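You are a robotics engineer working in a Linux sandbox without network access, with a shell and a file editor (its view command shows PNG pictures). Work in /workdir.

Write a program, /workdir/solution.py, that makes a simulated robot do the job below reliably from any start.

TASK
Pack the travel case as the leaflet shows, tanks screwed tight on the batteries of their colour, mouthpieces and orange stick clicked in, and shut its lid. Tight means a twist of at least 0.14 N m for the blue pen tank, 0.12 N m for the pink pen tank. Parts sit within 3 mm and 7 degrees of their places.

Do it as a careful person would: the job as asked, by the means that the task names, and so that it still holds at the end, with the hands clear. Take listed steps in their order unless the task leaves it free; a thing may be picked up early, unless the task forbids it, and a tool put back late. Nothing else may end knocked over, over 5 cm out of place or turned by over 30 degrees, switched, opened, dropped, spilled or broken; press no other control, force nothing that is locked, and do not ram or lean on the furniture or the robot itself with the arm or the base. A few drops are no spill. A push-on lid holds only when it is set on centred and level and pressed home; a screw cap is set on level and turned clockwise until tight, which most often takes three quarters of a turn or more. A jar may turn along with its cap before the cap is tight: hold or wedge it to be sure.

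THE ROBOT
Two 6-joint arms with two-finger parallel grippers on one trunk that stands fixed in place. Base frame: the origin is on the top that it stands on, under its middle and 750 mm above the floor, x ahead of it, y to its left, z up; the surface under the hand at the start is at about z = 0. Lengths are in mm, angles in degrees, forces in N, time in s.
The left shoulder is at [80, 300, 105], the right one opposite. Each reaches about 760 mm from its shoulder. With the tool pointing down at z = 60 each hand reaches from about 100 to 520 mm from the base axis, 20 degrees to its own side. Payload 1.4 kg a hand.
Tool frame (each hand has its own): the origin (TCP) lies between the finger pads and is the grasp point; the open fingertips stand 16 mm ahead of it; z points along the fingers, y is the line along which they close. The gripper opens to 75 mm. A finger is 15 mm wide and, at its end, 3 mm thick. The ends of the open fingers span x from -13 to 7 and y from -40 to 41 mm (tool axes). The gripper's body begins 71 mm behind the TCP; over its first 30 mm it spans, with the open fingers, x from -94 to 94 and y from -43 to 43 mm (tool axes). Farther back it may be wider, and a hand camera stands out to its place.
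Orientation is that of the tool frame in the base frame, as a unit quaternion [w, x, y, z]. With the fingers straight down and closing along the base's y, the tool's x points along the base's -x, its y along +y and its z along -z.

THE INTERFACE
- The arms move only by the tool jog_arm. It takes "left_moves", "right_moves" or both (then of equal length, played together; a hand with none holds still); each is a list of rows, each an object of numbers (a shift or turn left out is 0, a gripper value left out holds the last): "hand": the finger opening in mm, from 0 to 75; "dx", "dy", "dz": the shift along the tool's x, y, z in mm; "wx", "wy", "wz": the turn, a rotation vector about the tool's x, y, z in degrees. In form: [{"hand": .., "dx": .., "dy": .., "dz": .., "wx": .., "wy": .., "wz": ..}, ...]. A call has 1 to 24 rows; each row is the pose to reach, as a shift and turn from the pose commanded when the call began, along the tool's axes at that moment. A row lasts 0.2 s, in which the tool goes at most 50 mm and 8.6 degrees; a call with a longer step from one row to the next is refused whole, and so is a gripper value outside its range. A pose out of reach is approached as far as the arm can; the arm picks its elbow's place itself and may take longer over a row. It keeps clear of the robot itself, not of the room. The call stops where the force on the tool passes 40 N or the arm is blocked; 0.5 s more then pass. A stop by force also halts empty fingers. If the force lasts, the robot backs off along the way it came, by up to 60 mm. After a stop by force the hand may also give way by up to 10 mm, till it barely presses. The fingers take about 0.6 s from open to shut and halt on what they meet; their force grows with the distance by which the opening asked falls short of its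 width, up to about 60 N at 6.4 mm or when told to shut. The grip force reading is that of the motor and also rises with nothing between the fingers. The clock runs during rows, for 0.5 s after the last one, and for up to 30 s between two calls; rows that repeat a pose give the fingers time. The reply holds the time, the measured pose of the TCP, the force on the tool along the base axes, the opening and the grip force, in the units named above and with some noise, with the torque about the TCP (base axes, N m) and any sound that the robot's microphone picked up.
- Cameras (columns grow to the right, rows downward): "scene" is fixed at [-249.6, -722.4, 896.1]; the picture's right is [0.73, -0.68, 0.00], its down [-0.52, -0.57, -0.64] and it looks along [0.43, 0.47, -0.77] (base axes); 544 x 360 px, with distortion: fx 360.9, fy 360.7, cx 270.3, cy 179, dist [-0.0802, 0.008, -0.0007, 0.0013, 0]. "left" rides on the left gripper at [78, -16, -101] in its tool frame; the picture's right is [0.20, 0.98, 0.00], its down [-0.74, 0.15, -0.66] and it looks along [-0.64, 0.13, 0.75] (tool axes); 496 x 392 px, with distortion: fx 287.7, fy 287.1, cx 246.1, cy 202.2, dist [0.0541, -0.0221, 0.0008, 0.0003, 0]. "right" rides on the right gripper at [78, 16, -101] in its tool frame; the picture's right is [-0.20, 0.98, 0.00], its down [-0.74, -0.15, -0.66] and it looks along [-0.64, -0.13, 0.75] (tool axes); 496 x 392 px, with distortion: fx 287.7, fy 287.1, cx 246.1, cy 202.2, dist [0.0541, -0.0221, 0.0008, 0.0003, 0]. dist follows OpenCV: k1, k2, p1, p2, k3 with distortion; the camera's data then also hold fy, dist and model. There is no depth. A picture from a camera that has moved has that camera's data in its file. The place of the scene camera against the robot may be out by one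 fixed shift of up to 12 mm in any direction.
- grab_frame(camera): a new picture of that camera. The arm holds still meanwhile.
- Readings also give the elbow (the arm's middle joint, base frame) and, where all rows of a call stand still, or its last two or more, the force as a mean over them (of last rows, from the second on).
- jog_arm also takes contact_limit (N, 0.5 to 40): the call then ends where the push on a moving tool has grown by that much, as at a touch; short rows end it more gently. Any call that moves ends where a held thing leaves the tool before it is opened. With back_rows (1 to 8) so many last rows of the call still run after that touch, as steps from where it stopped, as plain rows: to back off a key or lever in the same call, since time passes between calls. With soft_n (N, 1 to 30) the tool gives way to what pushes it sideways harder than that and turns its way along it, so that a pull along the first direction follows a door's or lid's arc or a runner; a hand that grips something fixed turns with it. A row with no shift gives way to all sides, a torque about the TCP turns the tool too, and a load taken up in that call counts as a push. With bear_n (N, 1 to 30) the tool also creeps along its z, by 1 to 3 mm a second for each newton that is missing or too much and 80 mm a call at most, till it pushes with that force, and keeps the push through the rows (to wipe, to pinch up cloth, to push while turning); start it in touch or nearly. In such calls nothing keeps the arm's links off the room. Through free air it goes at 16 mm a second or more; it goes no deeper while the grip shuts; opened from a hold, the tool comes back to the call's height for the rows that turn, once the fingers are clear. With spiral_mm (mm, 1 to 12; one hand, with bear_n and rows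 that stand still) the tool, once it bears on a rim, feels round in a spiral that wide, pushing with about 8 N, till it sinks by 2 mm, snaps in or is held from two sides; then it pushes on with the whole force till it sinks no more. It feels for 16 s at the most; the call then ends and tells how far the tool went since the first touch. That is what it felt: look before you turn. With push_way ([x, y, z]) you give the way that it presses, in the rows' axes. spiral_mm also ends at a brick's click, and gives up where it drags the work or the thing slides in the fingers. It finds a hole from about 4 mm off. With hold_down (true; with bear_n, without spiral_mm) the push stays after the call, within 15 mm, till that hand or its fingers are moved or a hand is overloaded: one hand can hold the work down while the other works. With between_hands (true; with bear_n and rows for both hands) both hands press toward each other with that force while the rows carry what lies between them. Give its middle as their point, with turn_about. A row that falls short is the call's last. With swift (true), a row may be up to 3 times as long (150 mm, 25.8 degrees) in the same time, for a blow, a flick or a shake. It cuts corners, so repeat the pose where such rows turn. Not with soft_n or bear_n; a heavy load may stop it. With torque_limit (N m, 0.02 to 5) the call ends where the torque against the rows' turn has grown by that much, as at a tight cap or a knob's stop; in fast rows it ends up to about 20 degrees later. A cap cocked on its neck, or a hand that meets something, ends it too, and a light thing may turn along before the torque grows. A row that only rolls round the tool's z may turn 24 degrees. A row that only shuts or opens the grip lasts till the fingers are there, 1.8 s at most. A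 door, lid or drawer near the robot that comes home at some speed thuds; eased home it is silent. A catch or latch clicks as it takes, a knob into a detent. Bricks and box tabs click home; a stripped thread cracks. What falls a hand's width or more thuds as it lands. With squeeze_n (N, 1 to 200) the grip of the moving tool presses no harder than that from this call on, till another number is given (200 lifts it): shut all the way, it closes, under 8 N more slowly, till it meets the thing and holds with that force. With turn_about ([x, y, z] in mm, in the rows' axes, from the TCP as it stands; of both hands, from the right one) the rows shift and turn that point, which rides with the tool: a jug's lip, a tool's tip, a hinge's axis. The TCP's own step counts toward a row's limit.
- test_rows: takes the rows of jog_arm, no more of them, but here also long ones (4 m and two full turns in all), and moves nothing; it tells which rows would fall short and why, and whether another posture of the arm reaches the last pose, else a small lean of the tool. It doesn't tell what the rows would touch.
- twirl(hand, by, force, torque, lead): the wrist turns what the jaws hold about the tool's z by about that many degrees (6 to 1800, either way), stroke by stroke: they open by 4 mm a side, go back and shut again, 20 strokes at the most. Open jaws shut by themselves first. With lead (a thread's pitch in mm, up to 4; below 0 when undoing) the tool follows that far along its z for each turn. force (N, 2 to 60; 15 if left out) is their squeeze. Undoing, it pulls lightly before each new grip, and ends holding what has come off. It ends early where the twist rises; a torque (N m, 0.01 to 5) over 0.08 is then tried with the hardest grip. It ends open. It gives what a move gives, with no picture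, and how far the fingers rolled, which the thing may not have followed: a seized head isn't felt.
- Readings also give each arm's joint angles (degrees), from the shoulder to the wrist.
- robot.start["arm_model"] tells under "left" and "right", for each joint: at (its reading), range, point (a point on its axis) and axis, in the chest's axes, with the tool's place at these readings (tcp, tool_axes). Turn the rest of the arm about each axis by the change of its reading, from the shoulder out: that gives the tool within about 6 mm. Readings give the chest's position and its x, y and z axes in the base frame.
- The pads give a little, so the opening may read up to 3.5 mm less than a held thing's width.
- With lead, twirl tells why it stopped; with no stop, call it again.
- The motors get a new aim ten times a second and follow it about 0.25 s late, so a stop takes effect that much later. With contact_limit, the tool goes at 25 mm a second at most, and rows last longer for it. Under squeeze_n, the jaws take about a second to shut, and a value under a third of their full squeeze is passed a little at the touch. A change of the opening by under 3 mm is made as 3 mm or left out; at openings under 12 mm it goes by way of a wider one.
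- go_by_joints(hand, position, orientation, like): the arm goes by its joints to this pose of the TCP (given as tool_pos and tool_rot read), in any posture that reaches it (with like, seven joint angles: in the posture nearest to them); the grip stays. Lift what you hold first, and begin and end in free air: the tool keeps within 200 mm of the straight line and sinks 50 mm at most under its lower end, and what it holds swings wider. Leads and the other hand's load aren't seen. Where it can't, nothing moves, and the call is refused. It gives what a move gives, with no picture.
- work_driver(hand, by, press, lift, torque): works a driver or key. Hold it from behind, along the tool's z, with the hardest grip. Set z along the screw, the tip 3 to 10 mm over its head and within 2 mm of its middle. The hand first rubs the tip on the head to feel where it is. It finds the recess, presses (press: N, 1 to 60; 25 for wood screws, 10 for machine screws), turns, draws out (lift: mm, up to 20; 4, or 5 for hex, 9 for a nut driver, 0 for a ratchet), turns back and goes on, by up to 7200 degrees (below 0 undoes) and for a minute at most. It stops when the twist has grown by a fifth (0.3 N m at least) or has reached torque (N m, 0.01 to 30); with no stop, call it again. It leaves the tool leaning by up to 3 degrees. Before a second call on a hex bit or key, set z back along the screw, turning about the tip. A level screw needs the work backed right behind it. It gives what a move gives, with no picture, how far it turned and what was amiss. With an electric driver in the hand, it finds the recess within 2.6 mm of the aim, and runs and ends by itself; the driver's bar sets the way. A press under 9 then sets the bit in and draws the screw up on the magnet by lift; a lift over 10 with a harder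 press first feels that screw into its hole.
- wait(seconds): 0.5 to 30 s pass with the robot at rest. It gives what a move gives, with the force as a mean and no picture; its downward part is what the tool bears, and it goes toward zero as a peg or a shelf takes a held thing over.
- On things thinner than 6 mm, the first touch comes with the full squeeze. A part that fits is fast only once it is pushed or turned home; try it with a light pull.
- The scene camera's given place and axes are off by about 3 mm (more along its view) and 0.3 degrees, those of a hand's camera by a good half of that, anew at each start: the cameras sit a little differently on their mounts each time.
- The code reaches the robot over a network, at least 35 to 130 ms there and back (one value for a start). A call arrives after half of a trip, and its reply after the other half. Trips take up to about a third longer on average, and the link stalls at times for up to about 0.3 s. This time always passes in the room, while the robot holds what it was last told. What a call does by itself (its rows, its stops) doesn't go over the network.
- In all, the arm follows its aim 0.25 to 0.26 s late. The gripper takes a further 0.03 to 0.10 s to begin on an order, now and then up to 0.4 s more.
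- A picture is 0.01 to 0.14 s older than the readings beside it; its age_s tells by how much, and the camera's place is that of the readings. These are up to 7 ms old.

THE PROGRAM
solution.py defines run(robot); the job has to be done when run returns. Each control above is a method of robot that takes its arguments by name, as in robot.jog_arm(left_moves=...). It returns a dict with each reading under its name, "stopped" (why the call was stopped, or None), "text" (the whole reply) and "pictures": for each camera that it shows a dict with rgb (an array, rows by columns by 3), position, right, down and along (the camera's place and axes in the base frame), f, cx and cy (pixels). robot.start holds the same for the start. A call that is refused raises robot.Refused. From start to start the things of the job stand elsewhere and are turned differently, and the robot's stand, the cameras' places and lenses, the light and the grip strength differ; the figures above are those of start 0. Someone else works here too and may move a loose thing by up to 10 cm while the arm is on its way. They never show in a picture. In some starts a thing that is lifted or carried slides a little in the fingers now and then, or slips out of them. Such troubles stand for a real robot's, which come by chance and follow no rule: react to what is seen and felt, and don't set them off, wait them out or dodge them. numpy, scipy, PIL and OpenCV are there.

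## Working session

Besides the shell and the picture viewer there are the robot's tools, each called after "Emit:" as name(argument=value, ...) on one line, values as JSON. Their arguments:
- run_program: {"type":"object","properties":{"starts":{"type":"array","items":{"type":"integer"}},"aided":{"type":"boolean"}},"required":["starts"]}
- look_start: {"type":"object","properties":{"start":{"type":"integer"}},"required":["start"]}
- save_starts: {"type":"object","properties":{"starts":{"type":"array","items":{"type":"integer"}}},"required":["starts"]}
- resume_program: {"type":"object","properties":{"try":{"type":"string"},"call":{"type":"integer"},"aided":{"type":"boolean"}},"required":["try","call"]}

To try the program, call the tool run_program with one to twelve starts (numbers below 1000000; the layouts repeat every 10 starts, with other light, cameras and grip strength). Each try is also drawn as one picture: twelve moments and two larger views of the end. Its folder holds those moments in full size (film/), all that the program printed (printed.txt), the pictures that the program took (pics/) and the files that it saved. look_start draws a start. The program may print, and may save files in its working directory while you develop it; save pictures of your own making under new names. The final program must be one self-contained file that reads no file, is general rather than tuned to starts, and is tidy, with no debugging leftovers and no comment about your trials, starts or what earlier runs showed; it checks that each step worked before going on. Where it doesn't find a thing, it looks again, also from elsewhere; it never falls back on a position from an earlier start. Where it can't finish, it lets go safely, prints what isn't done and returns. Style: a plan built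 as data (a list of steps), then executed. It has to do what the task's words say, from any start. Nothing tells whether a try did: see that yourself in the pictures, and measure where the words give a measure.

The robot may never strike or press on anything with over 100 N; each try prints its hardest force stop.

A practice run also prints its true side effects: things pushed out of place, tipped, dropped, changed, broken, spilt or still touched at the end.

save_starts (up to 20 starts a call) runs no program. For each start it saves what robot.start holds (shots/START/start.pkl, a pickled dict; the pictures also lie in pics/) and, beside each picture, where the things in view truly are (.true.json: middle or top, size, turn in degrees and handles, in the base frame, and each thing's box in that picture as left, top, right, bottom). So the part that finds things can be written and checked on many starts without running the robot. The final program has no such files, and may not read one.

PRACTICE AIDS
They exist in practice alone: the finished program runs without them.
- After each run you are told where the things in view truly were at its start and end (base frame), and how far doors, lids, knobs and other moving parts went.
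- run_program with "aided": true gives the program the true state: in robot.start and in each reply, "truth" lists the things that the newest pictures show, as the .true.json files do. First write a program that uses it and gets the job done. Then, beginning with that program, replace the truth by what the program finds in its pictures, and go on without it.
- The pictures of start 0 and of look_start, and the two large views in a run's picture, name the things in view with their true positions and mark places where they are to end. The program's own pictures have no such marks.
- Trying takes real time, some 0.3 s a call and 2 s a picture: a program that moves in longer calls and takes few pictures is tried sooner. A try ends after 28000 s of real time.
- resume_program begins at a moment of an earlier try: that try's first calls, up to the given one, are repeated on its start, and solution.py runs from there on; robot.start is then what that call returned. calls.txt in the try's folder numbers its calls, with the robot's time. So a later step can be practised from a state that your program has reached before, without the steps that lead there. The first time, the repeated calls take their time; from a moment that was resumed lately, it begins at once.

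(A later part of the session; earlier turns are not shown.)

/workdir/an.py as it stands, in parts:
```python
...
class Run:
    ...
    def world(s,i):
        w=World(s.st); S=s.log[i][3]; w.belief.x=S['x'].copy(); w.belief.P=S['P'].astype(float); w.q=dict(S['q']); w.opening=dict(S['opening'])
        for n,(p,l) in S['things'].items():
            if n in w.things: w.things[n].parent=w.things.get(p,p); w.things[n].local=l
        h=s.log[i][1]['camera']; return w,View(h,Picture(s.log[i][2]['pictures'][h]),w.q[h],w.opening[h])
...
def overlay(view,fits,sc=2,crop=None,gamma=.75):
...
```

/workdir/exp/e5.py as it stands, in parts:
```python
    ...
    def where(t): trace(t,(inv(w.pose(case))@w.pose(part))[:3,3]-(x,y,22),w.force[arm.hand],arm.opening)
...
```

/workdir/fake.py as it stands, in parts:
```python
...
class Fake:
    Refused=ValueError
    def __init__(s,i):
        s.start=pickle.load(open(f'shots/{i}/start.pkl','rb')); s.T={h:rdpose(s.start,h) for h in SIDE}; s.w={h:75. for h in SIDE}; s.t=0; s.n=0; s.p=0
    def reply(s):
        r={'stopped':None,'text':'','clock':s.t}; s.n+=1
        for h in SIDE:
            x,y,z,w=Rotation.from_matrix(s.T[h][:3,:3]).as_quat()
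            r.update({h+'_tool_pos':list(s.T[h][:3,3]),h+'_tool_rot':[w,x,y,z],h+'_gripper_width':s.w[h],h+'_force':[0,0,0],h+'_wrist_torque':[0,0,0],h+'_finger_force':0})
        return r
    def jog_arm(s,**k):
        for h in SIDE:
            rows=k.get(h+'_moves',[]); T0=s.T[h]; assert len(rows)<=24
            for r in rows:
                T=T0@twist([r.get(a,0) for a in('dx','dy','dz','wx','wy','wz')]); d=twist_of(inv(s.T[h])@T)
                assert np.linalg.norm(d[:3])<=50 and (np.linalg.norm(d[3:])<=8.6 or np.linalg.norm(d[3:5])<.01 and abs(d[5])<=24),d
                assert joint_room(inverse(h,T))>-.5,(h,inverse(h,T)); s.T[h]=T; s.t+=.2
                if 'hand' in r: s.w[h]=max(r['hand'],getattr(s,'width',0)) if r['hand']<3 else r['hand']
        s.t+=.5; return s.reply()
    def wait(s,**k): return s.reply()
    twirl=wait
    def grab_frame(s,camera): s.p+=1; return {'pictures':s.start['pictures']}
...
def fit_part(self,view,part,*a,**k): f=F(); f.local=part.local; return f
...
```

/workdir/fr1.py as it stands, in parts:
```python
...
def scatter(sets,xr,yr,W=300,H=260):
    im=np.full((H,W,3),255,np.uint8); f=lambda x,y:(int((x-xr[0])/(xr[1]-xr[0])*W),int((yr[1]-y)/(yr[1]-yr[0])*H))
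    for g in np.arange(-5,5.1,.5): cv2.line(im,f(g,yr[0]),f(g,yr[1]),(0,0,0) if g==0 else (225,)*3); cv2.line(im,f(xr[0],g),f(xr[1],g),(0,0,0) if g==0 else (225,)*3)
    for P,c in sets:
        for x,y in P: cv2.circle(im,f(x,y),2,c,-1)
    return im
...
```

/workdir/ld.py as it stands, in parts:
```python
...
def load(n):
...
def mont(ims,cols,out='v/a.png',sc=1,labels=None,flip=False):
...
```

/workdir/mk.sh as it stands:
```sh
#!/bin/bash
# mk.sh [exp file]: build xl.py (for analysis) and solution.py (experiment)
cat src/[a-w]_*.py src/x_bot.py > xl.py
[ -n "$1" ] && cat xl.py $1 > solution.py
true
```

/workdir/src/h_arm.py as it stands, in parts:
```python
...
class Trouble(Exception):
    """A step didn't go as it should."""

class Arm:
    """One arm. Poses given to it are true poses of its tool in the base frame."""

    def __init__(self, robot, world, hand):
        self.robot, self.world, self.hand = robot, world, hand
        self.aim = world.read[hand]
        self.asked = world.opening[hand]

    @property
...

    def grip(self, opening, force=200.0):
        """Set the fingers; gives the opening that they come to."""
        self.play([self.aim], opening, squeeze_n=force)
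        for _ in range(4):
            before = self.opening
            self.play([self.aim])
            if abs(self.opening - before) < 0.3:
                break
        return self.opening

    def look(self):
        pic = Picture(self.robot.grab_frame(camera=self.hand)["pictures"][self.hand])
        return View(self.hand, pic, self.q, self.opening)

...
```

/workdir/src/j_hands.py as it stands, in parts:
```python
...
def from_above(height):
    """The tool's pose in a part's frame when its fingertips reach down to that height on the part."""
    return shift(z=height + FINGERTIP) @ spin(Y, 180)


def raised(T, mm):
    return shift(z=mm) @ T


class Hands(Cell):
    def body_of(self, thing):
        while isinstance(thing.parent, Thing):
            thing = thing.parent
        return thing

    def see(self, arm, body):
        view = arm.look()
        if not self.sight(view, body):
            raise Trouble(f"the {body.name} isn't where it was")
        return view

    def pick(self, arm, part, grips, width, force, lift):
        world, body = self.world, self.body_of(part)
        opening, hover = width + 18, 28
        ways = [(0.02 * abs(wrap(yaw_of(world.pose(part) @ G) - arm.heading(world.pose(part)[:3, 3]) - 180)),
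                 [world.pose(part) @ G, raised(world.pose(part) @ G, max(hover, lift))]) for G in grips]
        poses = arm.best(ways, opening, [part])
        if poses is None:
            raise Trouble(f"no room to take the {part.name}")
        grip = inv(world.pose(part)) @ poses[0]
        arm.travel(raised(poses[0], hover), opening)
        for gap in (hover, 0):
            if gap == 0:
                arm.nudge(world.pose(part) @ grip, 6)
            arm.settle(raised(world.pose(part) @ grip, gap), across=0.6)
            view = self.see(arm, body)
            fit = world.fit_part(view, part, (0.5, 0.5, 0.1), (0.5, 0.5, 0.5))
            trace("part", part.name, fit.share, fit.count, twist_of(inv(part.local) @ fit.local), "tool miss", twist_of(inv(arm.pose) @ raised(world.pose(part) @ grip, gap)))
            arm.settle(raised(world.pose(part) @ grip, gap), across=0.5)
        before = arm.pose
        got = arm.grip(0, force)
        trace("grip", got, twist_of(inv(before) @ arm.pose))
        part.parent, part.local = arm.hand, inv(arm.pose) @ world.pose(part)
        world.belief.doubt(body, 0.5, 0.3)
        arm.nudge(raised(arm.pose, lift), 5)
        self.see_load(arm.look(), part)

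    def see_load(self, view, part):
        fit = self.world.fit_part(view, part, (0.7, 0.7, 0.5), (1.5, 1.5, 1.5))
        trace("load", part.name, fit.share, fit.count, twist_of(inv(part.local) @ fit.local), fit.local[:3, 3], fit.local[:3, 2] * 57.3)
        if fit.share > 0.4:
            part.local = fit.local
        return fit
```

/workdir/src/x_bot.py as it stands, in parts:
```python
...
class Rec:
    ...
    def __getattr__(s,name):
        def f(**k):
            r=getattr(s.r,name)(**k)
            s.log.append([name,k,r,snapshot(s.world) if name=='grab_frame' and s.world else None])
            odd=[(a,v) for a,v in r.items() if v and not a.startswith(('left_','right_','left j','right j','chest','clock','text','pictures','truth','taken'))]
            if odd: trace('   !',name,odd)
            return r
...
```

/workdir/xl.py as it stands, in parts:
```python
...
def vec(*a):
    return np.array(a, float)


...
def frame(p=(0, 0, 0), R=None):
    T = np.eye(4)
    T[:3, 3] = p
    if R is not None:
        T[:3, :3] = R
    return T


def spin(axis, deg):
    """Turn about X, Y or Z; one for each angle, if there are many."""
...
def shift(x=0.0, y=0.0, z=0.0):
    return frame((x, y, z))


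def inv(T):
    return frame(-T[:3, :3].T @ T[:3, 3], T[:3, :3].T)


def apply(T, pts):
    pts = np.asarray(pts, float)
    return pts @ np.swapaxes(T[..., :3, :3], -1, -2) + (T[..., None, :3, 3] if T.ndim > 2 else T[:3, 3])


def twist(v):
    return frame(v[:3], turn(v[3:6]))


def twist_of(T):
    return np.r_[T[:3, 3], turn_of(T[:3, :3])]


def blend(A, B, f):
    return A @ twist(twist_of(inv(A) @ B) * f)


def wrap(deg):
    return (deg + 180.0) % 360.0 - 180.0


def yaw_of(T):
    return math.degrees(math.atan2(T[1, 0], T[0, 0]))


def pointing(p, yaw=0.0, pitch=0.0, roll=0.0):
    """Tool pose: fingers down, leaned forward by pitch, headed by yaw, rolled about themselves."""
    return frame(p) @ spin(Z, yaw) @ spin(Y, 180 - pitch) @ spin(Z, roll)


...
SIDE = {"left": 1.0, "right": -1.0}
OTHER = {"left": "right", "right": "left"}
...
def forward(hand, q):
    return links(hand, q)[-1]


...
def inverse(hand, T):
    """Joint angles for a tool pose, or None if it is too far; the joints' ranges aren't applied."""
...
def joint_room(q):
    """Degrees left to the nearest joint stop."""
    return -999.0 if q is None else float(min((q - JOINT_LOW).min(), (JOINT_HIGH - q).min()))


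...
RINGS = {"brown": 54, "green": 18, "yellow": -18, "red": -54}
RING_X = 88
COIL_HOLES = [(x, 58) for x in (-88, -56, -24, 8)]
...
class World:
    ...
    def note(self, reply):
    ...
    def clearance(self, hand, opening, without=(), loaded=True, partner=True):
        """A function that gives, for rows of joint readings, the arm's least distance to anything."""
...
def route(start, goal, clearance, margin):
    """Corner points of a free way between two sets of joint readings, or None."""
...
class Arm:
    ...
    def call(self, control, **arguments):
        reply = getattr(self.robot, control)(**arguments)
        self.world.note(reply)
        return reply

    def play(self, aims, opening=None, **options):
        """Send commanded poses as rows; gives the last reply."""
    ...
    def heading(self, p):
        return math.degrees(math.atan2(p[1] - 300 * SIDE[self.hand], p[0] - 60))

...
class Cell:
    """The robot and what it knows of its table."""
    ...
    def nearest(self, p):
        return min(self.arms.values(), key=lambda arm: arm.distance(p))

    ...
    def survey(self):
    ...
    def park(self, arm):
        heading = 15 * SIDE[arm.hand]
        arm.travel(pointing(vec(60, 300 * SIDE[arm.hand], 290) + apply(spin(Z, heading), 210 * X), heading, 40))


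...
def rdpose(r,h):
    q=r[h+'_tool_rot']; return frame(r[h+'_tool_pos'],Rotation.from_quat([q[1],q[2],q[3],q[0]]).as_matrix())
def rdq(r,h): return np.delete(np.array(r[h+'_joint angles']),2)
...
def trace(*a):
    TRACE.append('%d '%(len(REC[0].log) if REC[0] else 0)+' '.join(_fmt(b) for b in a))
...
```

View /workdir/start0/pics/000_scene.png

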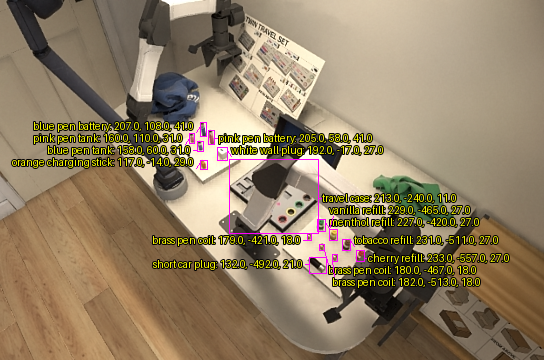

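```bash
cd /workdir && cat > exp/e6.py <<'EOF'

def experiment(robot):
    c=Cell(robot); robot.world=w=c.world
    rng=np.random.default_rng(1); out=[]
    for h,arm in c.arms.items():
        p=w.read[h][:3,3]; hd=arm.heading(p); T=pointing(vec(60,300*SIDE[h],150)+apply(spin(Z,hd),290*X),hd,8)
        x,y,z,ww=Rotation.from_matrix(T[:3,:3]).as_quat()
        r=arm.call('go_by_joints',hand=h,position=T[:3,3].tolist(),orientation=[ww,x,y,z]); arm.aim=T
        trace(h,'joints',r['clock'],inverse(h,T)-rdq(r,h),r[h+'_tool_pos'],r[h+'_tool_rot'],r[h+'_joint angles'])
        q0=inverse(h,T); qa=q0.copy()
        for k in range(45):
            d=rng.choice([.15,.3,.5,.8,1.2,2],6)*np.where(rng.uniform(size=6)<.5-(qa-q0)/8,1,-1)
            qa=qa+d; n=1 if k%3 else 4
            r1=arm.play([blend(arm.aim,forward(h,qa),(j+1)/n) for j in range(n)]); r2=arm.play([arm.aim]*2)
            out.append((h,n,qa,rdq(r1,h),rdq(r2,h),inverse(h,rdpose(r1,h)),inverse(h,rdpose(r2,h)),r2[h+'_force'],r2[h+'_wrist_torque']))
    pickle.dump(out,open('out.pkl','wb'))
EOF
sed -i 's/    twirl=wait/    twirl=wait\n    def go_by_joints(s,hand,position,orientation):\n        w,x,y,z=orientation; s.T[hand]=frame(position,Rotation.from_quat([x,y,z,w]).as_matrix()); return s.reply()/' fake.py
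sed -i "s/h+'_finger_force':0})/h+'_finger_force':0,h+'_joint angles':np.insert(inverse(h,s.T[h]),2,0)})/" fake.py
./mk.sh exp/e6.py; python3 fake.py 0; rm -f log.pkl out.pkl
```

```text
line 1315, in run | line 1326, in experiment | line 1018, in call | line 1307, in f ValueError: The truth value of an array with more than one element is ambiguous. Use a.any() or a.all()
0 calls 1 pics 0 robot s 0 cpu 0.0
```

```bash
cd /workdir && sed -i "s/np.insert(inverse(h,s.T\[h\]),2,0)}/list(np.insert(inverse(h,s.T[h]),2,0))}/" fake.py && sed -i "s/if v and not a.startswith(('left_','right_','left j','right j','chest','clock','text','pictures','truth','taken'))\]/if not a.startswith(('left_','right_','left j','right j','chest','clock','text','pictures','truth','taken')) and v]/" src/x_bot.py && ./mk.sh exp/e6.py; python3 fake.py 0; rm -f log.pkl out.pkl
```

```text
0 calls 182 pics 0 robot s 162 cpu 0.2
```

Emit:
run_program(starts=[0], aided=true)

```text
start 0: the program ran to its end; ended at 181 s after 182 calls; force stops 0; side effects: none; picture: runs/014_start0/film.png
truly, at the start (base frame, mm): travel case middle [213.0, -240.0, 11.0], turned -87.0 degrees; blue pen battery middle [207.0, 108.0, 41.0], turned -92.0 degrees; pink pen battery middle [205.0, 58.0, 41.0], turned -92.0 degrees; white wall plug middle [192.0, -17.0, 27.0], turned 178.0 degrees; short car plug middle [132.0, -492.0, 21.0], turned -178.0 degrees; tobacco refill middle [231.0, -511.0, 27.0], turned -88.0 degrees; brass pen coil middle [179.0, -421.0, 18.0], turned -88.0 degrees; menthol refill middle [227.0, -420.0, 27.0], turned -88.0 degrees; brass pen coil middle [180.0, -467.0, 18.0], turned -88.0 degrees; vanilla refill middle [229.0, -465.0, 27.0], turned -88.0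 degrees; brass pen coil middle [182.0, -513.0, 18.0], turned -88.0 degrees; cherry refill middle [233.0, -557.0, 27.0], turned -88.0 degrees; brass pen coil middle [184.0, -559.0, 18.0], turned -88.0 degrees; blue pen tank middle [158.0, 60.0, 31.0], turned -92.0 degrees; pink pen tank middle [160.0, 110.0, 31.0], turned -92.0 degrees; orange charging stick middle [117.0, -14.0, 29.0], turned 178.0 degrees
truly, at the end (base frame, mm): travel case middle [213.0, -240.0, 11.0], turned -87.0 degrees; blue pen battery middle [207.0, 108.0, 41.0], turned -92.0 degrees; pink pen battery middle [205.0, 58.0, 41.0], turned -92.0 degrees; white wall plug middle [192.0, -17.0, 27.0], turned 178.0 degrees; short car plug middle [132.0, -492.0, 21.0], turned -178.0 degrees; brass pen coil middle [179.0, -421.0, 18.0], turned -88.0 degrees; menthol refill middle [227.0, -420.0, 27.0], turned -88.0 degrees; brass pen coil middle [180.0, -467.0, 18.0], turned -88.0 degrees; vanilla refill middle [229.0, -465.0, 27.0], turned -88.0 degrees; brass pen coil middle [182.0, -513.0, 18.0], turned -88.0 degrees; blue pen tank middle [158.0, 60.0, 31.0], turned -92.0 degrees; pink pen tank middle [160.0, 110.0, 31.0], turned -92.0 degrees; orange charging stick middle [117.0, -14.0, 29.0], turned 178.0 degrees; blue staff t-shirt middle [234.0, 350.0, 41.0], its own corners (two of the hem, then the upper outer ends) [[232.0, 481.0, 4.0], [257.0, 331.0, 2.0], [127.0, 446.0, 1.0], [298.0, 434.0, 1.0]], the middle of its top edge [208.0, 220.0, 7.0], 13% lying open; refill holder middle [182.0, -490.0, 7.0], turned -88.0 degrees; travel case leaflet middle [514.0, 103.0, 133.0], turned -94.0 degrees
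```

```bash
cd /workdir && cat runs/014_start0/trace.txt | head; cat > fr2.py <<'EOF'
from fr1 import *
O=pickle.load(open('runs/014_start0/out.pkl','rb'))
ims=[]
for h in SIDE:
    o=[e for e in O if e[0]==h]; qa=np.array([e[2] for e in o]); q1=np.array([(e[3]+e[5])/2 for e in o]); q2=np.array([(e[4]+e[6])/2 for e in o]); n=np.array([e[1] for e in o])
    print(h,'creep rms',(q2-q1).std(0),'joint vs tool',np.array([e[4]-e[6] for e in o]).std(0),np.array([e[4]-e[6] for e in o]).mean(0))
    want=qa[1:]-q2[:-1]; lag=qa[1:]-q2[1:]; row=[]
    for j in range(6):
        m=n[1:]==1
        row.append(scatter([(np.c_[want[m,j],lag[m,j]],(255,0,0)),(np.c_[want[~m,j],lag[~m,j]],(0,0,255))],(-2.8,2.8),(-1,1),220,220))
    ims.append(np.hstack(row))
cv2.imwrite('v/a.png',np.vstack(ims)[:,:,::-1])
EOF
python3 fr2.py
```

```text
1 left joints 1.00 [-0.08 -0.12 0.17 -0.25 0.20 -0.10] [349.50 296.00 150.00] [0.07 0.01 1.00 -0.00] [0.70 6.50 0.00 91.20 74.50 89.80 0.10]
92 right joints 91.80 [-0.14 -0.22 0.17 -0.25 -0.30 0.10] [79.30 -589.40 149.40] [0.05 0.68 0.73 -0.05] [-86.00 6.60 0.00 91.20 74.50 90.30 -0.10]
left creep rms [0.07 0.05 0.04 0.06 0.07 0.05] joint vs tool [0.04 0.06 0.07 0.06 0.05 0.06] [-0.    0.01 -0.06  0.07  0.    0.01]
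right creep rms [0.07 0.05 0.06 0.06 0.07 0.06] joint vs tool [0.04 0.06 0.07 0.06 0.05 0.05] [-0.01 -0.   -0.06  0.06 -0.01 -0.  ]
```

View /workdir/v/a.png

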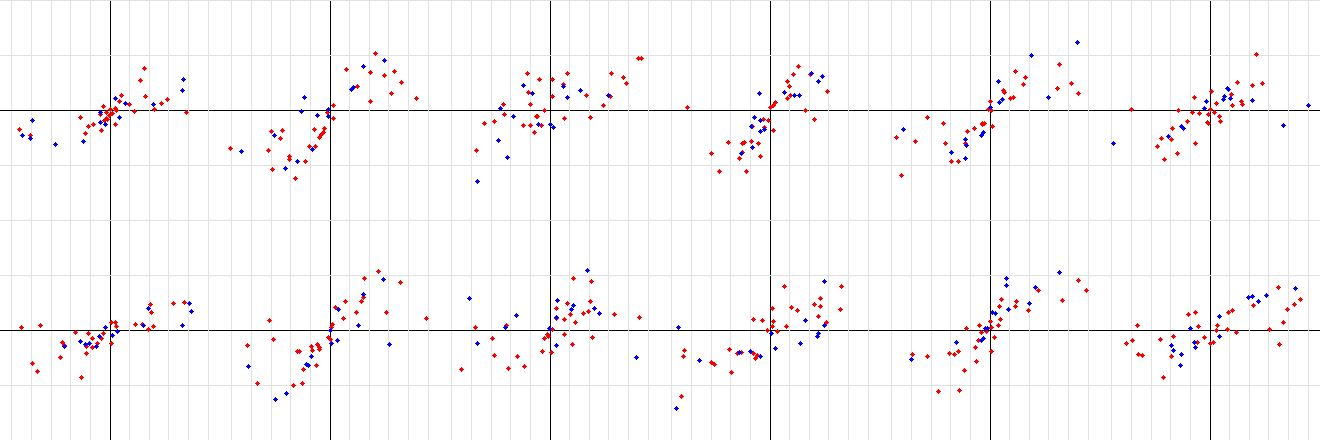

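```bash
cd /workdir && cat > fr3.py <<'EOF'
from fr1 import *
O=pickle.load(open('runs/014_start0/out.pkl','rb'))
o=[e for e in O if e[0]=='right']; qa=np.array([e[2] for e in o]); q1=np.array([e[5] for e in o]); q2=np.array([e[6] for e in o]); n=np.array([e[1] for e in o])
for k in range(1,30):
    print(n[k],' | '.join('%5.2f %5.2f %5.2f'%(qa[k,j]-qa[k-1,j],q2[k,j]-q2[k-1,j],qa[k,j]-q2[k,j]) for j in (0,1,2,3,4)))
for h in SIDE:
    o=[e for e in O if e[0]==h]; qa=np.array([e[2] for e in o]); q2=np.array([(e[4]+e[6])/2 for e in o])
    want=qa[1:]-q2[:-1]; lag=qa[1:]-q2[1:]
    A=np.c_[np.tanh(want/.5),np.ones(len(want))]
    c=np.linalg.lstsq(A,lag,rcond=None)[0]; print(c.T,(lag-A@c).std(0))
R=Run(14); print(R.log[5][2]['text']); print(R.log[5][2]['left_tool_pos'],R.log[5][2]['left_tool_rot'])
EOF
python3 fr3.py
```

```text
1 -0.80 -0.47 -0.16 | -0.15  0.02  0.03 |  1.20  0.76  0.25 | -0.30 -0.06 -0.22 |  1.20  0.79  0.16
1  0.80  0.60  0.04 |  1.20  0.68  0.54 |  0.30  0.69 -0.14 |  0.30 -0.16  0.24 |  0.50  0.43  0.22
4 -0.15 -0.15  0.04 | -0.50  0.22 -0.18 |  0.30  0.30 -0.15 |  1.20  1.01  0.42 |  0.15 -0.11  0.48
1 -2.00 -1.65 -0.31 | -0.80 -0.44 -0.54 |  1.20  0.64  0.41 | -0.80 -0.11 -0.27 | -0.80  0.01 -0.33
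1 -0.30 -0.37 -0.24 |  0.15 -0.07 -0.32 |  0.15  0.14  0.42 | -2.00 -1.70 -0.56 | -0.50 -0.28 -0.55
4  1.20  0.78  0.18 | -0.15 -0.26 -0.21 |  0.80  1.14  0.09 | -1.20 -1.56 -0.21 | -0.30 -0.77 -0.07
1  0.80  0.98 -0.00 | -1.20 -1.32 -0.09 | -0.80 -0.32 -0.39 | -1.20 -1.16 -0.25 | -1.20 -0.70 -0.57
1 -1.20 -1.06 -0.14 |  0.15  0.03  0.02 |  0.30 -0.05 -0.04 |  0.50  0.24  0.02 |  1.20  0.46  0.17
4  0.30  0.20 -0.04 |  0.15  0.28 -0.11 | -0.80 -0.98  0.14 |  0.15  0.31 -0.14 |  0.80  0.74  0.23
1 -0.15 -0.17 -0.02 | -2.00 -2.01 -0.10 | -1.20 -0.63 -0.43 |  2.00  1.36  0.50 |  2.00  1.78  0.46
1 -0.30 -0.21 -0.11 |  0.15  0.10 -0.06 |  2.00  1.51  0.06 |  0.30  0.54  0.26 |  2.00  2.08  0.38
4 -0.50 -0.48 -0.12 |  0.30  0.05  0.19 | -2.00 -1.77 -0.16 |  1.20  1.38  0.08 | -0.30 -0.08  0.16
1  0.30  0.16  0.01 |  0.15  0.26  0.08 |  0.50  0.27  0.07 |  0.50  0.37  0.22 | -0.15 -0.04  0.05
1  0.80  0.77  0.04 | -0.80 -0.23 -0.49 | -0.15 -0.03 -0.05 | -1.20 -0.61 -0.37 |  0.15  0.18  0.03
4 -1.20 -1.00 -0.16 |  2.00  1.69 -0.18 | -2.00 -2.35  0.30 | -2.00 -1.63 -0.74 | -0.15 -0.14  0.02
1  1.20  0.88  0.17 | -0.15 -0.15 -0.19 |  2.00  2.15  0.15 |  2.00  1.04  0.23 | -0.80 -0.58 -0.20
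1  0.50  0.62  0.05 |  0.30 -0.12  0.23 | -0.30  0.11 -0.26 |  0.15 -0.06  0.43 |  0.30  0.13 -0.03
4  0.80  0.83  0.02 | -0.80 -0.26 -0.31 |  0.80  0.37  0.17 |  0.50  0.81  0.13 | -0.15 -0.03 -0.15
1 -1.20 -1.05 -0.13 |  1.20  0.44  0.46 |  0.15  0.42 -0.10 | -0.50 -0.50  0.13 | -0.80 -0.76 -0.19
1 -0.30 -0.26 -0.17 |  2.00  2.32  0.13 | -0.80 -0.60 -0.30 |  1.20  1.02  0.31 | -0.80 -0.71 -0.28
4  2.00  1.80  0.03 | -1.20 -0.54 -0.52 |  1.20  0.43  0.46 |  0.50  0.92 -0.10 |  0.15 -0.15  0.02
1 -0.50 -0.36 -0.11 |  2.00  1.34  0.14 | -2.00 -1.45 -0.08 | -0.30 -0.22 -0.18 | -0.30 -0.18 -0.10
1 -0.80 -0.90 -0.01 | -2.00 -1.41 -0.46 |  0.15  0.13 -0.06 |  2.00  1.59  0.23 | -0.50 -0.62  0.02
4 -0.50 -0.41 -0.10 |  0.50  0.03  0.01 |  0.15 -0.02  0.11 | -0.15  0.05  0.03 | -2.00 -1.73 -0.24
1  0.15  0.20 -0.15 | -0.30 -0.14 -0.15 | -2.00 -1.92  0.03 | -0.80 -0.55 -0.22 |  0.30  0.25 -0.19
1  0.15 -0.08  0.08 |  0.80  0.52  0.13 |  0.15 -0.03  0.21 | -1.20 -1.08 -0.34 |  0.50  0.05  0.26
4  2.00  1.90  0.18 |  1.20  0.90  0.43 |  2.00  2.47 -0.26 | -2.00 -2.39  0.05 | -0.15 -0.04  0.15
1 -2.00 -1.42 -0.41 | -2.00 -1.67  0.10 | -2.00 -1.87 -0.39 |  1.20  1.11  0.14 | -0.80 -0.27 -0.38
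1  2.00  1.37  0.23 |  0.30  0.16  0.24 |  1.20  0.69  0.12 |  0.30  0.38  0.06 |  0.15 -0.19 -0.04
[[ 0.17 -0.02 -0.01 -0.   -0.    0.   -0.04]
 [ 0.    0.32  0.03  0.02  0.01  0.01 -0.03]
 [ 0.01 -0.04  0.17 -0.07  0.06 -0.02  0.05]
 [ 0.01  0.04  0.    0.28 -0.    0.02 -0.05]
 [ 0.03 -0.05 -0.04  0.01  0.3   0.   -0.04]
 [ 0.    0.01 -0.03 -0.04  0.02  0.2  -0.02]] [0.09 0.14 0.17 0.13 0.11 0.13]
[[ 0.15  0.03  0.03  0.01 -0.   -0.01 -0.02]
 [ 0.02  0.32  0.01  0.   -0.02 -0.03 -0.03]
 [-0.05 -0.04  0.15 -0.02  0.02  0.01  0.01]
 [ 0.01  0.04  0.03  0.24 -0.01  0.01 -0.05]
 [ 0.    0.04  0.04  0.07  0.31  0.    0.03]
 [-0.01  0.04  0.05 -0.    0.02  0.15  0.01]] [0.09 0.16 0.17 0.16 0.1  0.12]
clock: 6.0
left_tool_pos: [344.3, 293.8, 136.7]
left_tool_rot: [0.05, 0.021, 0.998, 0.015]
left_force: [4.2, -0.1, 1.9]
left_wrist_torque: [0.09, 0.07, 0.08]
left_gripper_width: 75.1
left_finger_force: 0.0
left_joint angles: [2.3, 7.0, 0.0, 93.8, 73.4, 91.8, -0.2]
left_elbow: [112.0, 297.9, 366.9]
right_tool_pos: [83.4, -648.8, 121.9]
right_tool_rot: [-0.007, 0.002, 1.0, -0.007]
right_force: [-0.3, 0.4, 0.4]
right_wrist_torque: [-0.01, 0.02, 0.01]
right_gripper_width: 75.1
right_finger_force: 0.0
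right_joint angles: [-78.6, 17.8, 0.0, 84.8, 76.8, 90.9, -78.4]
right_elbow: [79.9, -398.8, 356.1]
left joints allow a turn about the tool's z of: [120.0, -120.0]
chest position: [-0.1, 0.1, 105.1]
chest axes: [[1.0, 0.0, 0.0], [0.0, 1.0, 0.0], [0.0, 0.0, 1.0]]
[344.3, 293.8, 136.7] [0.05, 0.021, 0.998, 0.015]
```

```bash
cd /workdir && cat > fr3.py <<'EOF'
from fr1 import *
O=pickle.load(open('runs/014_start0/out.pkl','rb')); ims=[]
for h in SIDE:
    o=[e for e in O if e[0]==h]; qa=np.array([e[2] for e in o]); q2=np.array([(e[4]+e[6])/2 for e in o])
    want=qa[1:]-q2[:-1]; lag=qa[1:]-q2[1:]; row=[]
    for j in range(6):
        best=[]
        for P in np.r_[np.arange(.4,3,.01),np.arange(3,8,.05)]:
            ph=2*np.pi*q2[1:,j]/P; A=np.c_[np.tanh(want[:,j]/.5),np.ones(len(want)),np.sin(ph),np.cos(ph)]
            c=np.linalg.lstsq(A,lag[:,j],rcond=None)[0]; best.append(((lag[:,j]-A@c).std(),P,np.hypot(*c[2:])))
        A=A[:,:2]; r=lag[:,j]-A@np.linalg.lstsq(A,lag[:,j],rcond=None)[0]
        print(h,j,'%.3f'%r.std(),np.array(sorted(best)[0]),'autocorr %.2f'%np.corrcoef(r[1:],r[:-1])[0,1])
        row.append(scatter([(np.c_[q2[1:,j]-q2[:,j].mean(),r],(255,0,0))],(-4.5,4.5),(-.6,.6),220,160))
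    ims.append(np.hstack(row))
cv2.imwrite('v/a.png',np.vstack(ims)[:,:,::-1])
EOF
python3 fr3.py
```

```text
left 0 0.087 [0.08 0.47 0.05] autocorr -0.11
left 1 0.141 [0.13 0.7  0.09] autocorr -0.00
left 2 0.189 [0.17 0.48 0.12] autocorr 0.08
left 3 0.139 [0.13 7.   0.13] autocorr -0.07
left 4 0.124 [0.11 2.07 0.08] autocorr -0.15
left 5 0.131 [0.12 1.57 0.08] autocorr -0.05
right 0 0.097 [0.08 0.59 0.07] autocorr 0.00
right 1 0.159 [0.15 0.43 0.09] autocorr 0.10
right 2 0.177 [0.15 1.72 0.13] autocorr -0.01
right 3 0.161 [0.15 0.42 0.09] autocorr -0.07
right 4 0.120 [0.11 1.1  0.08] autocorr -0.09
right 5 0.133 [0.12 0.47 0.07] autocorr 0.05
```

```bash
cd /workdir && cat > fr3.py <<'EOF'
from fr1 import *
O=pickle.load(open('runs/014_start0/out.pkl','rb')); ims=[]
for h in SIDE:
    o=[e for e in O if e[0]==h]; qa=np.array([e[2] for e in o]); q2=np.array([(e[4]+e[6])/2 for e in o]); n=np.array([e[1] for e in o])[1:]
    want=qa[1:]-q2[:-1]; lag=qa[1:]-q2[1:]; R=[]; prev=(qa-q2)[:-1]
    for j in range(6):
        A=np.c_[np.tanh(want[:,j]/.5),np.ones(len(want))]
        R.append(lag[:,j]-A@np.linalg.lstsq(A,lag[:,j],rcond=None)[0])
        A=np.c_[np.tanh(want[:,j]/.5),want[:,j],prev[:,j],np.ones(len(want))]; c=np.linalg.lstsq(A,lag[:,j],rcond=None)[0]
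        print(j,c,'%.2f'%(lag[:,j]-A@c).std(),'small steps %.2f big %.2f'%(R[-1][np.abs(want[:,j])<.4].std(),R[-1][np.abs(want[:,j])>1].std()))
    R=np.array(R).T; print(np.corrcoef(R.T)); 
    C=np.array([twist_of(inv(forward(h,q))@forward(h,q+r)) for q,r in zip(q2[1:],R)]); print('cart',C.std(0),'n1',C[n==1].std(0),'n4',C[n==4].std(0))
    C=np.array([twist_of(inv(forward(h,q))@forward(h,a)) for q,a in zip(q2,qa)]); print('raw',C.std(0),C.mean(0))
    C=np.array([twist_of(inv(forward(h,e[5]))@forward(h,e[6])) for e in o]); print('creep',C.std(0),C.mean(0))
EOF
python3 fr3.py
```

```text
0 [ 0.17 -0.    0.08 -0.03] 0.09 small steps 0.07 big 0.09
1 [ 0.37 -0.03 -0.05 -0.03] 0.14 small steps 0.08 big 0.13
2 [-0.11  0.22  0.02  0.03] 0.17 small steps 0.15 big 0.20
3 [ 0.4  -0.11 -0.06 -0.06] 0.13 small steps 0.13 big 0.18
4 [ 0.35 -0.03  0.09 -0.02] 0.12 small steps 0.08 big 0.17
5 [ 0.21 -0.02 -0.   -0.02] 0.13 small steps 0.10 big 0.18
[[ 1.    0.01  0.18 -0.16  0.41  0.61]
 [ 0.01  1.   -0.41  0.52 -0.22 -0.1 ]
 [ 0.18 -0.41  1.   -0.73  0.4   0.13]
 [-0.16  0.52 -0.73  1.   -0.29  0.07]
 [ 0.41 -0.22  0.4  -0.29  1.    0.28]
 [ 0.61 -0.1   0.13  0.07  0.28  1.  ]]
cart [0.57 0.49 0.77 0.12 0.19 0.1 ] n1 [0.5  0.52 0.76 0.11 0.19 0.1 ] n4 [0.68 0.4  0.79 0.14 0.18 0.1 ]
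raw [1.07 0.99 1.52 0.27 0.44 0.23] [-0.11  0.12 -0.16  0.02 -0.1  -0.01]
creep [0.23 0.31 0.23 0.07 0.09 0.09] [ 0.01  0.04 -0.   -0.01  0.   -0.  ]
0 [ 0.12  0.03 -0.02 -0.02] 0.10 small steps 0.05 big 0.11
1 [ 0.39 -0.07 -0.01 -0.03] 0.16 small steps 0.09 big 0.25
2 [ 0.32 -0.14 -0.09  0.01] 0.17 small steps 0.12 big 0.20
3 [ 0.11  0.09 -0.07 -0.04] 0.16 small steps 0.14 big 0.18
4 [0.27 0.03 0.1  0.03] 0.12 small steps 0.10 big 0.11
5 [0.11 0.04 0.06 0.01] 0.13 small steps 0.11 big 0.15
[[ 1.   -0.07 -0.    0.09  0.62  0.65]
 [-0.07  1.   -0.66  0.54 -0.18 -0.15]
 [-0.   -0.66  1.   -0.79 -0.11  0.01]
 [ 0.09  0.54 -0.79  1.    0.13  0.11]
 [ 0.62 -0.18 -0.11  0.13  1.    0.49]
 [ 0.65 -0.15  0.01  0.11  0.49  1.  ]]
cart [0.48 0.44 0.62 0.11 0.16 0.1 ] n1 [0.52 0.48 0.58 0.12 0.15 0.1 ] n4 [0.37 0.31 0.69 0.09 0.15 0.1 ]
raw [1.01 1.02 1.23 0.26 0.34 0.21] [-0.01 -0.2  -0.06  0.03 -0.05  0.04]
creep [0.28 0.31 0.24 0.08 0.08 0.1 ] [-0.04  0.07 -0.04 -0.01 -0.02  0.  ]
```

```bash
cd /workdir
grep -n "load\|grip" runs/013*/trace.txt | cut -c1-150 | head -12; cat > t.py <<'EOF'
from an import *
R=Run(13); o=[]
held=[i for i in R.pics if any(p=='right' for p,l in R.log[i][3]['things'].values())]; print(held)
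for i in (held[0],held[1],held[3],[k for k in held if k>200][0],[k for k in held if k>200][1],[k for k in held if k>200][3]):
    w,v=R.world(i); o.append(overlay(v,[],5,(215,95,277,225),1.0))
mont(o,6,'v/b.png')
EOF
python3 t.py
```

```text
28:50 grip 9.90 [-0.49 -0.51 -0.18 0.18 -0.14 -0.16]
29:52 load coil 1 0.47 7 [0.03 -0.26 0.01 0.08 -0.06 -0.00] [0.13 0.65 30.98] [0.09 -0.29 -57.30]
31:60 load coil 1 0.71 10 [-0.16 -0.26 -0.04 0.05 -0.02 0.00] [0.33 0.42 31.02] [0.12 -0.33 -57.30]
34:69 load coil 1 0.53 8 [-0.28 -0.37 -0.06 0.02 -0.02 -0.00] [0.68 0.10 31.08] [0.15 -0.35 -57.30]
37:75 load coil 1 0.53 10 [-2.15 0.48 -0.55 -0.09 -0.41 -0.00] [2.71 0.95 31.64] [0.54 -0.19 -57.30]
40:81 load coil 1 0.52 11 [-1.19 0.19 -0.28 -0.01 -0.16 0.00] [3.84 1.35 31.93] [0.70 -0.15 -57.30]
48:87 load coil 1 0.00 0 [0.08 0.43 0.00 -0.14 0.03 -0.00] [3.68 1.75 31.93] [0.65 -0.02 -57.30]
56:103 grip 9.60 [0.11 -0.47 0.63 0.16 0.02 -0.16]
57:105 load coil 2 0.36 5 [-0.50 -0.36 -0.17 0.04 -0.59 -0.00] [0.35 0.56 29.92] [0.52 -0.08 -57.30]
59:108 load coil 2 0.36 5 [-0.18 0.14 -0.03 0.03 0.16 -0.00] [-0.06 0.99 29.79] [-0.23 -0.21 -57.30]
62:111 load coil 2 0.50 8 [-1.22 0.14 -0.33 -0.02 -0.28 0.00] [0.96 1.18 30.09] [0.20 -0.08 -57.30]
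65:115 load coil 2 0.31 5 [0.02 0.08 0.01 0.00 0.01 -0.00] [0.93 1.25 30.08] [0.18 -0.08 -57.30]
[51, 59, 68, 74, 80, 86, 104, 107, 110, 114, 117, 121, 142, 146, 155, 164, 173, 177, 204, 209, 218, 227, 233, 241, 262, 267, 276, 280]
```

View /workdir/v/b.png

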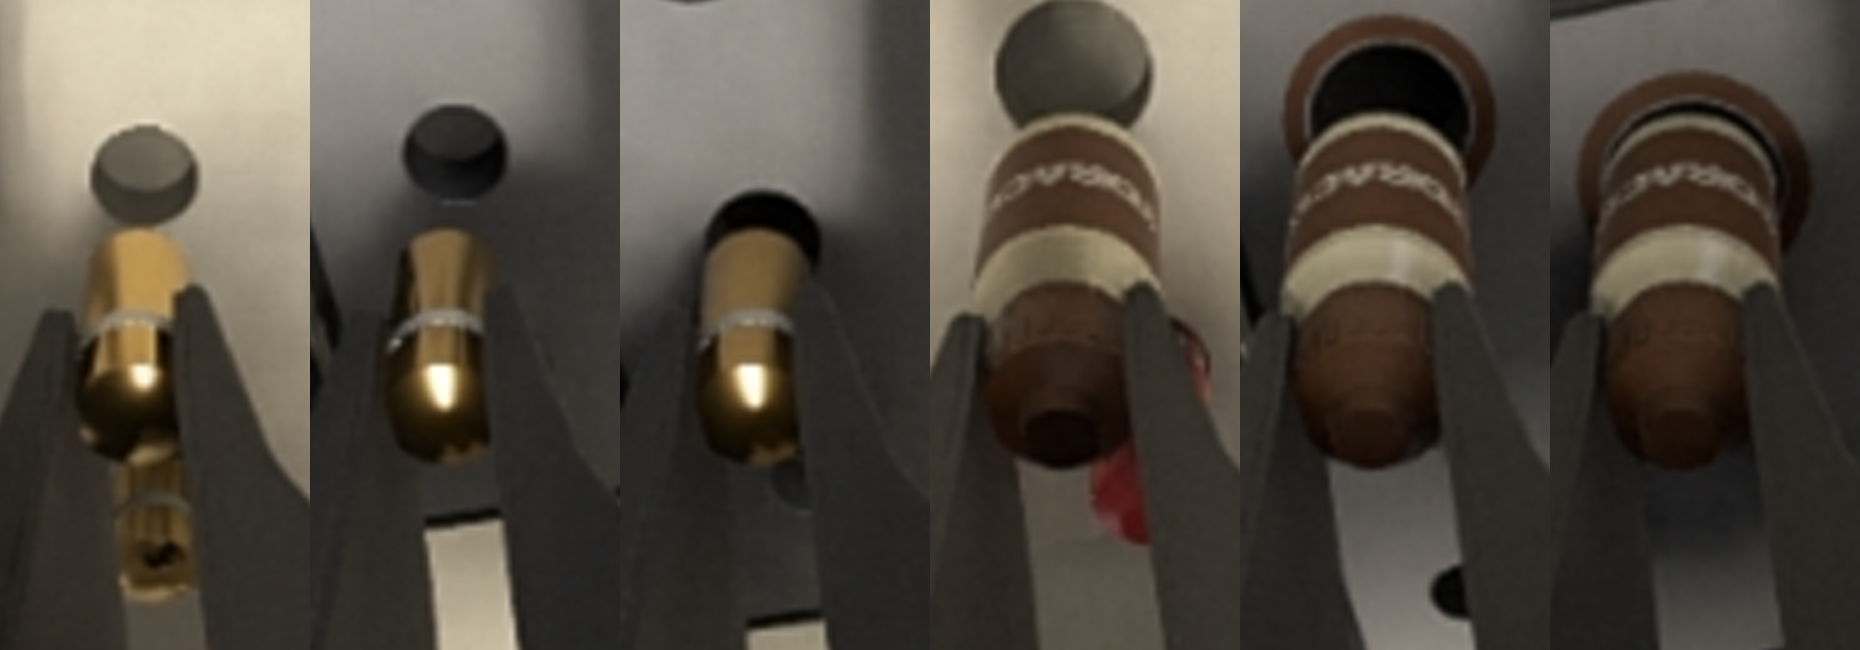

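```bash
cd /workdir && python3 - <<'EOF'
import re
s=open('src/h_arm.py').read()
a=s.index('class Arm:'); b=s.index('    def grip(self')
new='''DEAD_BAND = vec(0.16, 0.32, 0.17, 0.26, 0.30, 0.18)


def lead(step):
    """By how much the joints have to be told more than a step, to overcome their friction."""
    more = 0 * step
    for _ in range(8):
        more = DEAD_BAND * np.tanh((step + more) / 0.5)
    return more


class Arm:
    """One arm. Poses given to it are true poses of its tool in the base frame.

    The robot takes rows from its commanded pose, which it doesn't tell; aim is the estimate of that pose.
    """

    def __init__(self, robot, world, hand):
        self.robot, self.world, self.hand = robot, world, hand
        self.forget_aim()

    @property
    def pose(self):
        return self.world.pose(self.hand)

    @property
    def q(self):
        return self.world.q[self.hand]

    @property
    def opening(self):
        return self.world.opening[self.hand]

    def joints(self, T):
        return self.world.belief.joints(self.hand, T)

    def reachable(self, T):
        q = self.joints(T)
        if joint_room(q) < 0:
            raise Trouble(f"the {self.hand} hand can't reach {np.round(T[:3, 3])}")
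        return q

    def forget_aim(self):
        self.aim, self.aim_doubt = self.world.read[self.hand], 6.0

    def learn_aim(self, expected, travelled):
        """After a free move, put part of what the arm missed its mark by down to the estimate of the aim."""
        doubt = self.aim_doubt + 0.05 + (travelled / 200) ** 2 * (1 + self.aim_doubt)
        gain = doubt / (doubt + 1)
        self.aim = self.aim @ twist(gain * twist_of(inv(forward(self.hand, expected)) @ self.world.read[self.hand]))
        self.aim_doubt = gain

    def call(self, control, **arguments):
        reply = getattr(self.robot, control)(**arguments)
        self.world.note(reply)
        return reply

    def play(self, aims, opening=None, **options):
        """Send commanded poses as rows; gives the last reply."""
        for k in range(0, len(aims), 24):
            rows = [dict(zip(("dx", "dy", "dz", "wx", "wy", "wz"), twist_of(inv(self.aim) @ T).round(4).tolist()))
                    for T in aims[k:k + 24]]
            if opening is not None:
                rows = [dict(row, hand=float(opening)) for row in rows]
            reply = self.call("jog_arm", **{f"{self.hand}_moves": rows}, **options)
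            self.aim = aims[k:k + 24][-1]
            if reply["stopped"] or "bear_n" in options or any("reach" in key for key in reply):
                self.forget_aim()
                break
        return reply

    def slide(self, T, step=12.0, free=True, **options):
        """Go straight to T; free says that nothing is expected to hold the arm back."""
        here, start = self.pose, self.q
        way = twist_of(inv(here) @ T)
        count = max(1, math.ceil(np.linalg.norm(way[:3]) / step), math.ceil(np.linalg.norm(way[3:]) / 5))
        path = np.array([self.reachable(blend(here, T, (k + 1) / count)) for k in range(count)])
        aims = list(forward(self.hand, path + lead(path - start)))
        gap = twist_of(inv(self.aim) @ aims[0])
        more = int(max(np.linalg.norm(gap[:3]) / 45, np.linalg.norm(gap[3:]) / 8))
        reply = self.play([blend(self.aim, aims[0], (k + 1) / (more + 1)) for k in range(more)] + aims, **options)
        if free and not reply["stopped"]:
            self.learn_aim(path[-1], np.linalg.norm(way[:3]))
        return reply

    def travel(self, T, opening=None):
        """Go to T by a way that is clear of everything."""
        self.travel_joints(self.reachable(T), opening)

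    def travel_joints(self, goal, opening=None, margin=18.0):
        path = route(self.q, goal, self.world.clearance(self.hand, max(self.opening, opening or 0)), margin)
        if path is None:
            raise Trouble(f"no free way for the {self.hand} hand")
        aims, start = [], self.pose[:3, 3]
        corners = [inverse(self.hand, self.aim)] + path[1:-1] + [goal + lead(goal - path[-2])]
        for a, b in zip(corners, corners[1:]):
            way = forward(self.hand, np.linspace(a, b, 41))
            steps = np.array([twist_of(inv(A) @ B) for A, B in zip(way, way[1:])])
            rows = 40 * max(np.linalg.norm(steps[:, :3], axis=1).max() / 38, np.linalg.norm(steps[:, 3:], axis=1).max() / 7.5)
            share = np.r_[0.4, np.ones(math.ceil(rows)), 0.5, 0.2].cumsum()
            aims += list(forward(self.hand, a + np.outer(share / share[-1], b - a)))
        reply = self.play(aims, opening)
        if reply["stopped"] or np.linalg.norm((self.world.read[self.hand] - aims[-1])[:3, 3]) > 15:
            self.forget_aim()
            raise Trouble(f"the {self.hand} hand was held up on its way: {reply['stopped']}")
        self.learn_aim(goal, np.linalg.norm(self.pose[:3, 3] - start))

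    def settle(self, T, tip=(0, 0, 0), across=0.5, along=1.0, tries=5):
        """Go on till a point of the tool is where it is at T; gives what is left, across the tool and along it."""
        for attempt in range(tries + 1):
            miss = apply(T, tip) - apply(self.pose, tip)
            lean = np.linalg.norm(twist_of(inv(self.pose) @ T)[3:])
            left = np.linalg.norm(miss @ T[:3, :2]), miss @ T[:3, 2]
            if attempt == tries or (left[0] < across and abs(left[1]) < along and lean < 1.0):
                return left
            self.slide(T if lean > 0.6 else frame(miss) @ self.pose, 6)

    def bear(self, force, **options):
        """Creep along the fingers till the tool pushes with that force."""
        return self.play([self.aim] * 3, bear_n=force, **options)

'''
s=s[:a]+new+s[b:]
open('src/h_arm.py','w').write(s)
s=open('src/j_hands.py').read()
a=s.index('        arm.travel(raised(poses[0], hover), opening)'); b=s.index('    def see_load')
s=s[:a]+'''        arm.travel(raised(poses[0], hover), opening)
        for gap in (hover, 0):
            arm.settle(raised(world.pose(part) @ grip, gap), across=0.8 if gap == 0 else 2, along=1.5)
            view = self.see(arm, body)
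            fit = world.fit_part(view, part, (0.5, 0.5, 0.1), (0.5, 0.5, 0.5))
            trace("part", part.name, fit.share, fit.count, twist_of(inv(part.local) @ fit.local), "tool miss", twist_of(inv(arm.pose) @ raised(world.pose(part) @ grip, gap)))
        trace("settled", arm.settle(world.pose(part) @ grip, across=0.5))
        before = arm.pose
        got = arm.grip(0, force)
        world.belief.doubt(body, 0.3, 0.2)
        self.see(arm, body)
        part.parent, part.local = arm.hand, inv(arm.pose) @ world.pose(part)
        trace("grip", got, twist_of(inv(before) @ arm.pose), part.local[:3, 3], part.local[:3, 2] * 57.3)
        part.local[1, 3] = 0
        world.belief.doubt(body, 0.3, 0.2)
        arm.slide(raised(arm.pose, lift), 5)
        self.see_load(arm.look(), part)

'''+s[b:].replace('''        if fit.share > 0.4:
            part.local = fit.local
''','')
open('src/j_hands.py','w').write(s)
EOF
cat > exp/e7.py <<'EOF'

def peg(c,arm,part,base,entry,deep,force=6):
    w=c.world; body=c.body_of(base); tip=part.local[:3,3]
    def goal(gap,yaw): return w.pose(base)@shift(z=gap)@entry@spin(Z,yaw)@inv(part.local)
    ways=[(0.02*abs(wrap(yaw_of(goal(0,a))-arm.heading(goal(0,a)[:3,3])-180)),[goal(-deep,a),goal(20,a)]) for a in range(0,360,10)]
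    poses=arm.best(ways,arm.opening+8,[base] if base is not body else [],loaded=False); yaw=yaw_of(inv(w.pose(base)@entry)@poses[0]@part.local)
    def where(t):
        p=(inv(w.pose(base)@entry)@w.pose(part))[:3,3]; trace(t,p,w.force[arm.hand],arm.opening); return p
    arm.travel(goal(20,yaw)); v=c.see(arm,body); c.see_load(v,part); where('hover')
    arm.slide(goal(3,yaw),6); where('low'); v=c.see(arm,body); where('seen')
    trace(arm.settle(goal(2,yaw),tip,across=.4)); where('ready')
    arm.slide(goal(-4,yaw),2,free=False); p=where('down')
    c.see(arm,body); p=where('seen')
    if p[2]>-2:
        r=arm.bear(force,spiral_mm=3); where('spiral'); trace(r['clock']-c.robot.log[-3][2]['clock'],r['text'].split('clock')[0][:200])
    else: arm.bear(force); where('bear')
    v=c.see(arm,body); c.see_load(v,part); return where('in')
def leave(c,arm,part,base,wide=12):
    w=c.world; part.parent,part.local=base,inv(w.pose(base))@w.pose(part)
    arm.grip(arm.opening+wide); arm.slide(raised(arm.pose,25),8); v=c.see(arm,c.body_of(base))
    f=w.fit_part(v,part,(.3,.3,3),(1,1,1)); trace('set',f.share,f.local[:3,3])
def experiment(robot):
    c=Hands(robot); robot.world=w=c.world; T=c.things
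    c.survey()
    A=c.nearest(w.pose(T['refill holder'])[:3,3]); B=c.arms[OTHER[A.hand]]; case=T['case']
    rnd=lambda h:[spin(Z,a)@from_above(h) for a in range(0,360,10)]
    for k in range(3):
        p=T['coil %d'%(k+1)]; c.pick(A,p,rnd(15),11,30,30); peg(c,A,p,case,shift(*COIL_HOLES[k+1],22),8); leave(c,A,p,case)
    for k,col in enumerate(('brown','green','yellow')):
        p=T[col+' refill']; c.pick(A,p,rnd(31),14,30,45); peg(c,A,p,case,shift(RING_X,RINGS[col],22),8); leave(c,A,p,case)
    c.park(A)
    p=T['stick']; c.pick(B,p,[spin(Z,a)@from_above(22) for a in (0,180)],10,40,55)
    c.see_load(B.look(),p); B.slide(raised(B.pose,-52),8); B.bear(5); leave(c,B,p,T['pen parts holder'])
    p=T['blue tank']; c.pick(B,p,rnd(27),14,40,30); peg(c,B,p,T['blue battery'],shift(z=74),4)
    for k in range(2):
        r=B.call('twirl',hand=B.hand,by=270,force=20,lead=1.0); B.forget_aim(); trace('twirl',r['clock'],r['text'].split('clock')[0],B.opening,B.q)
        v=c.see(B,T['pen parts holder']); trace((inv(w.pose(T['blue battery']))@B.pose)[:3,3])
    B.grip(0,30); B.slide(raised(B.pose,25),5); B.look(); B.slide(raised(B.pose,-25),5); B.grip(30); B.slide(raised(B.pose,25),5); B.look()
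EOF
./mk.sh exp/e7.py; python3 fake.py 0 2; rm -f log.pkl
```

```text
0 calls 212 pics 82 robot s 308 cpu 10.4
2 calls 177 pics 82 robot s 256 cpu 9.2
```

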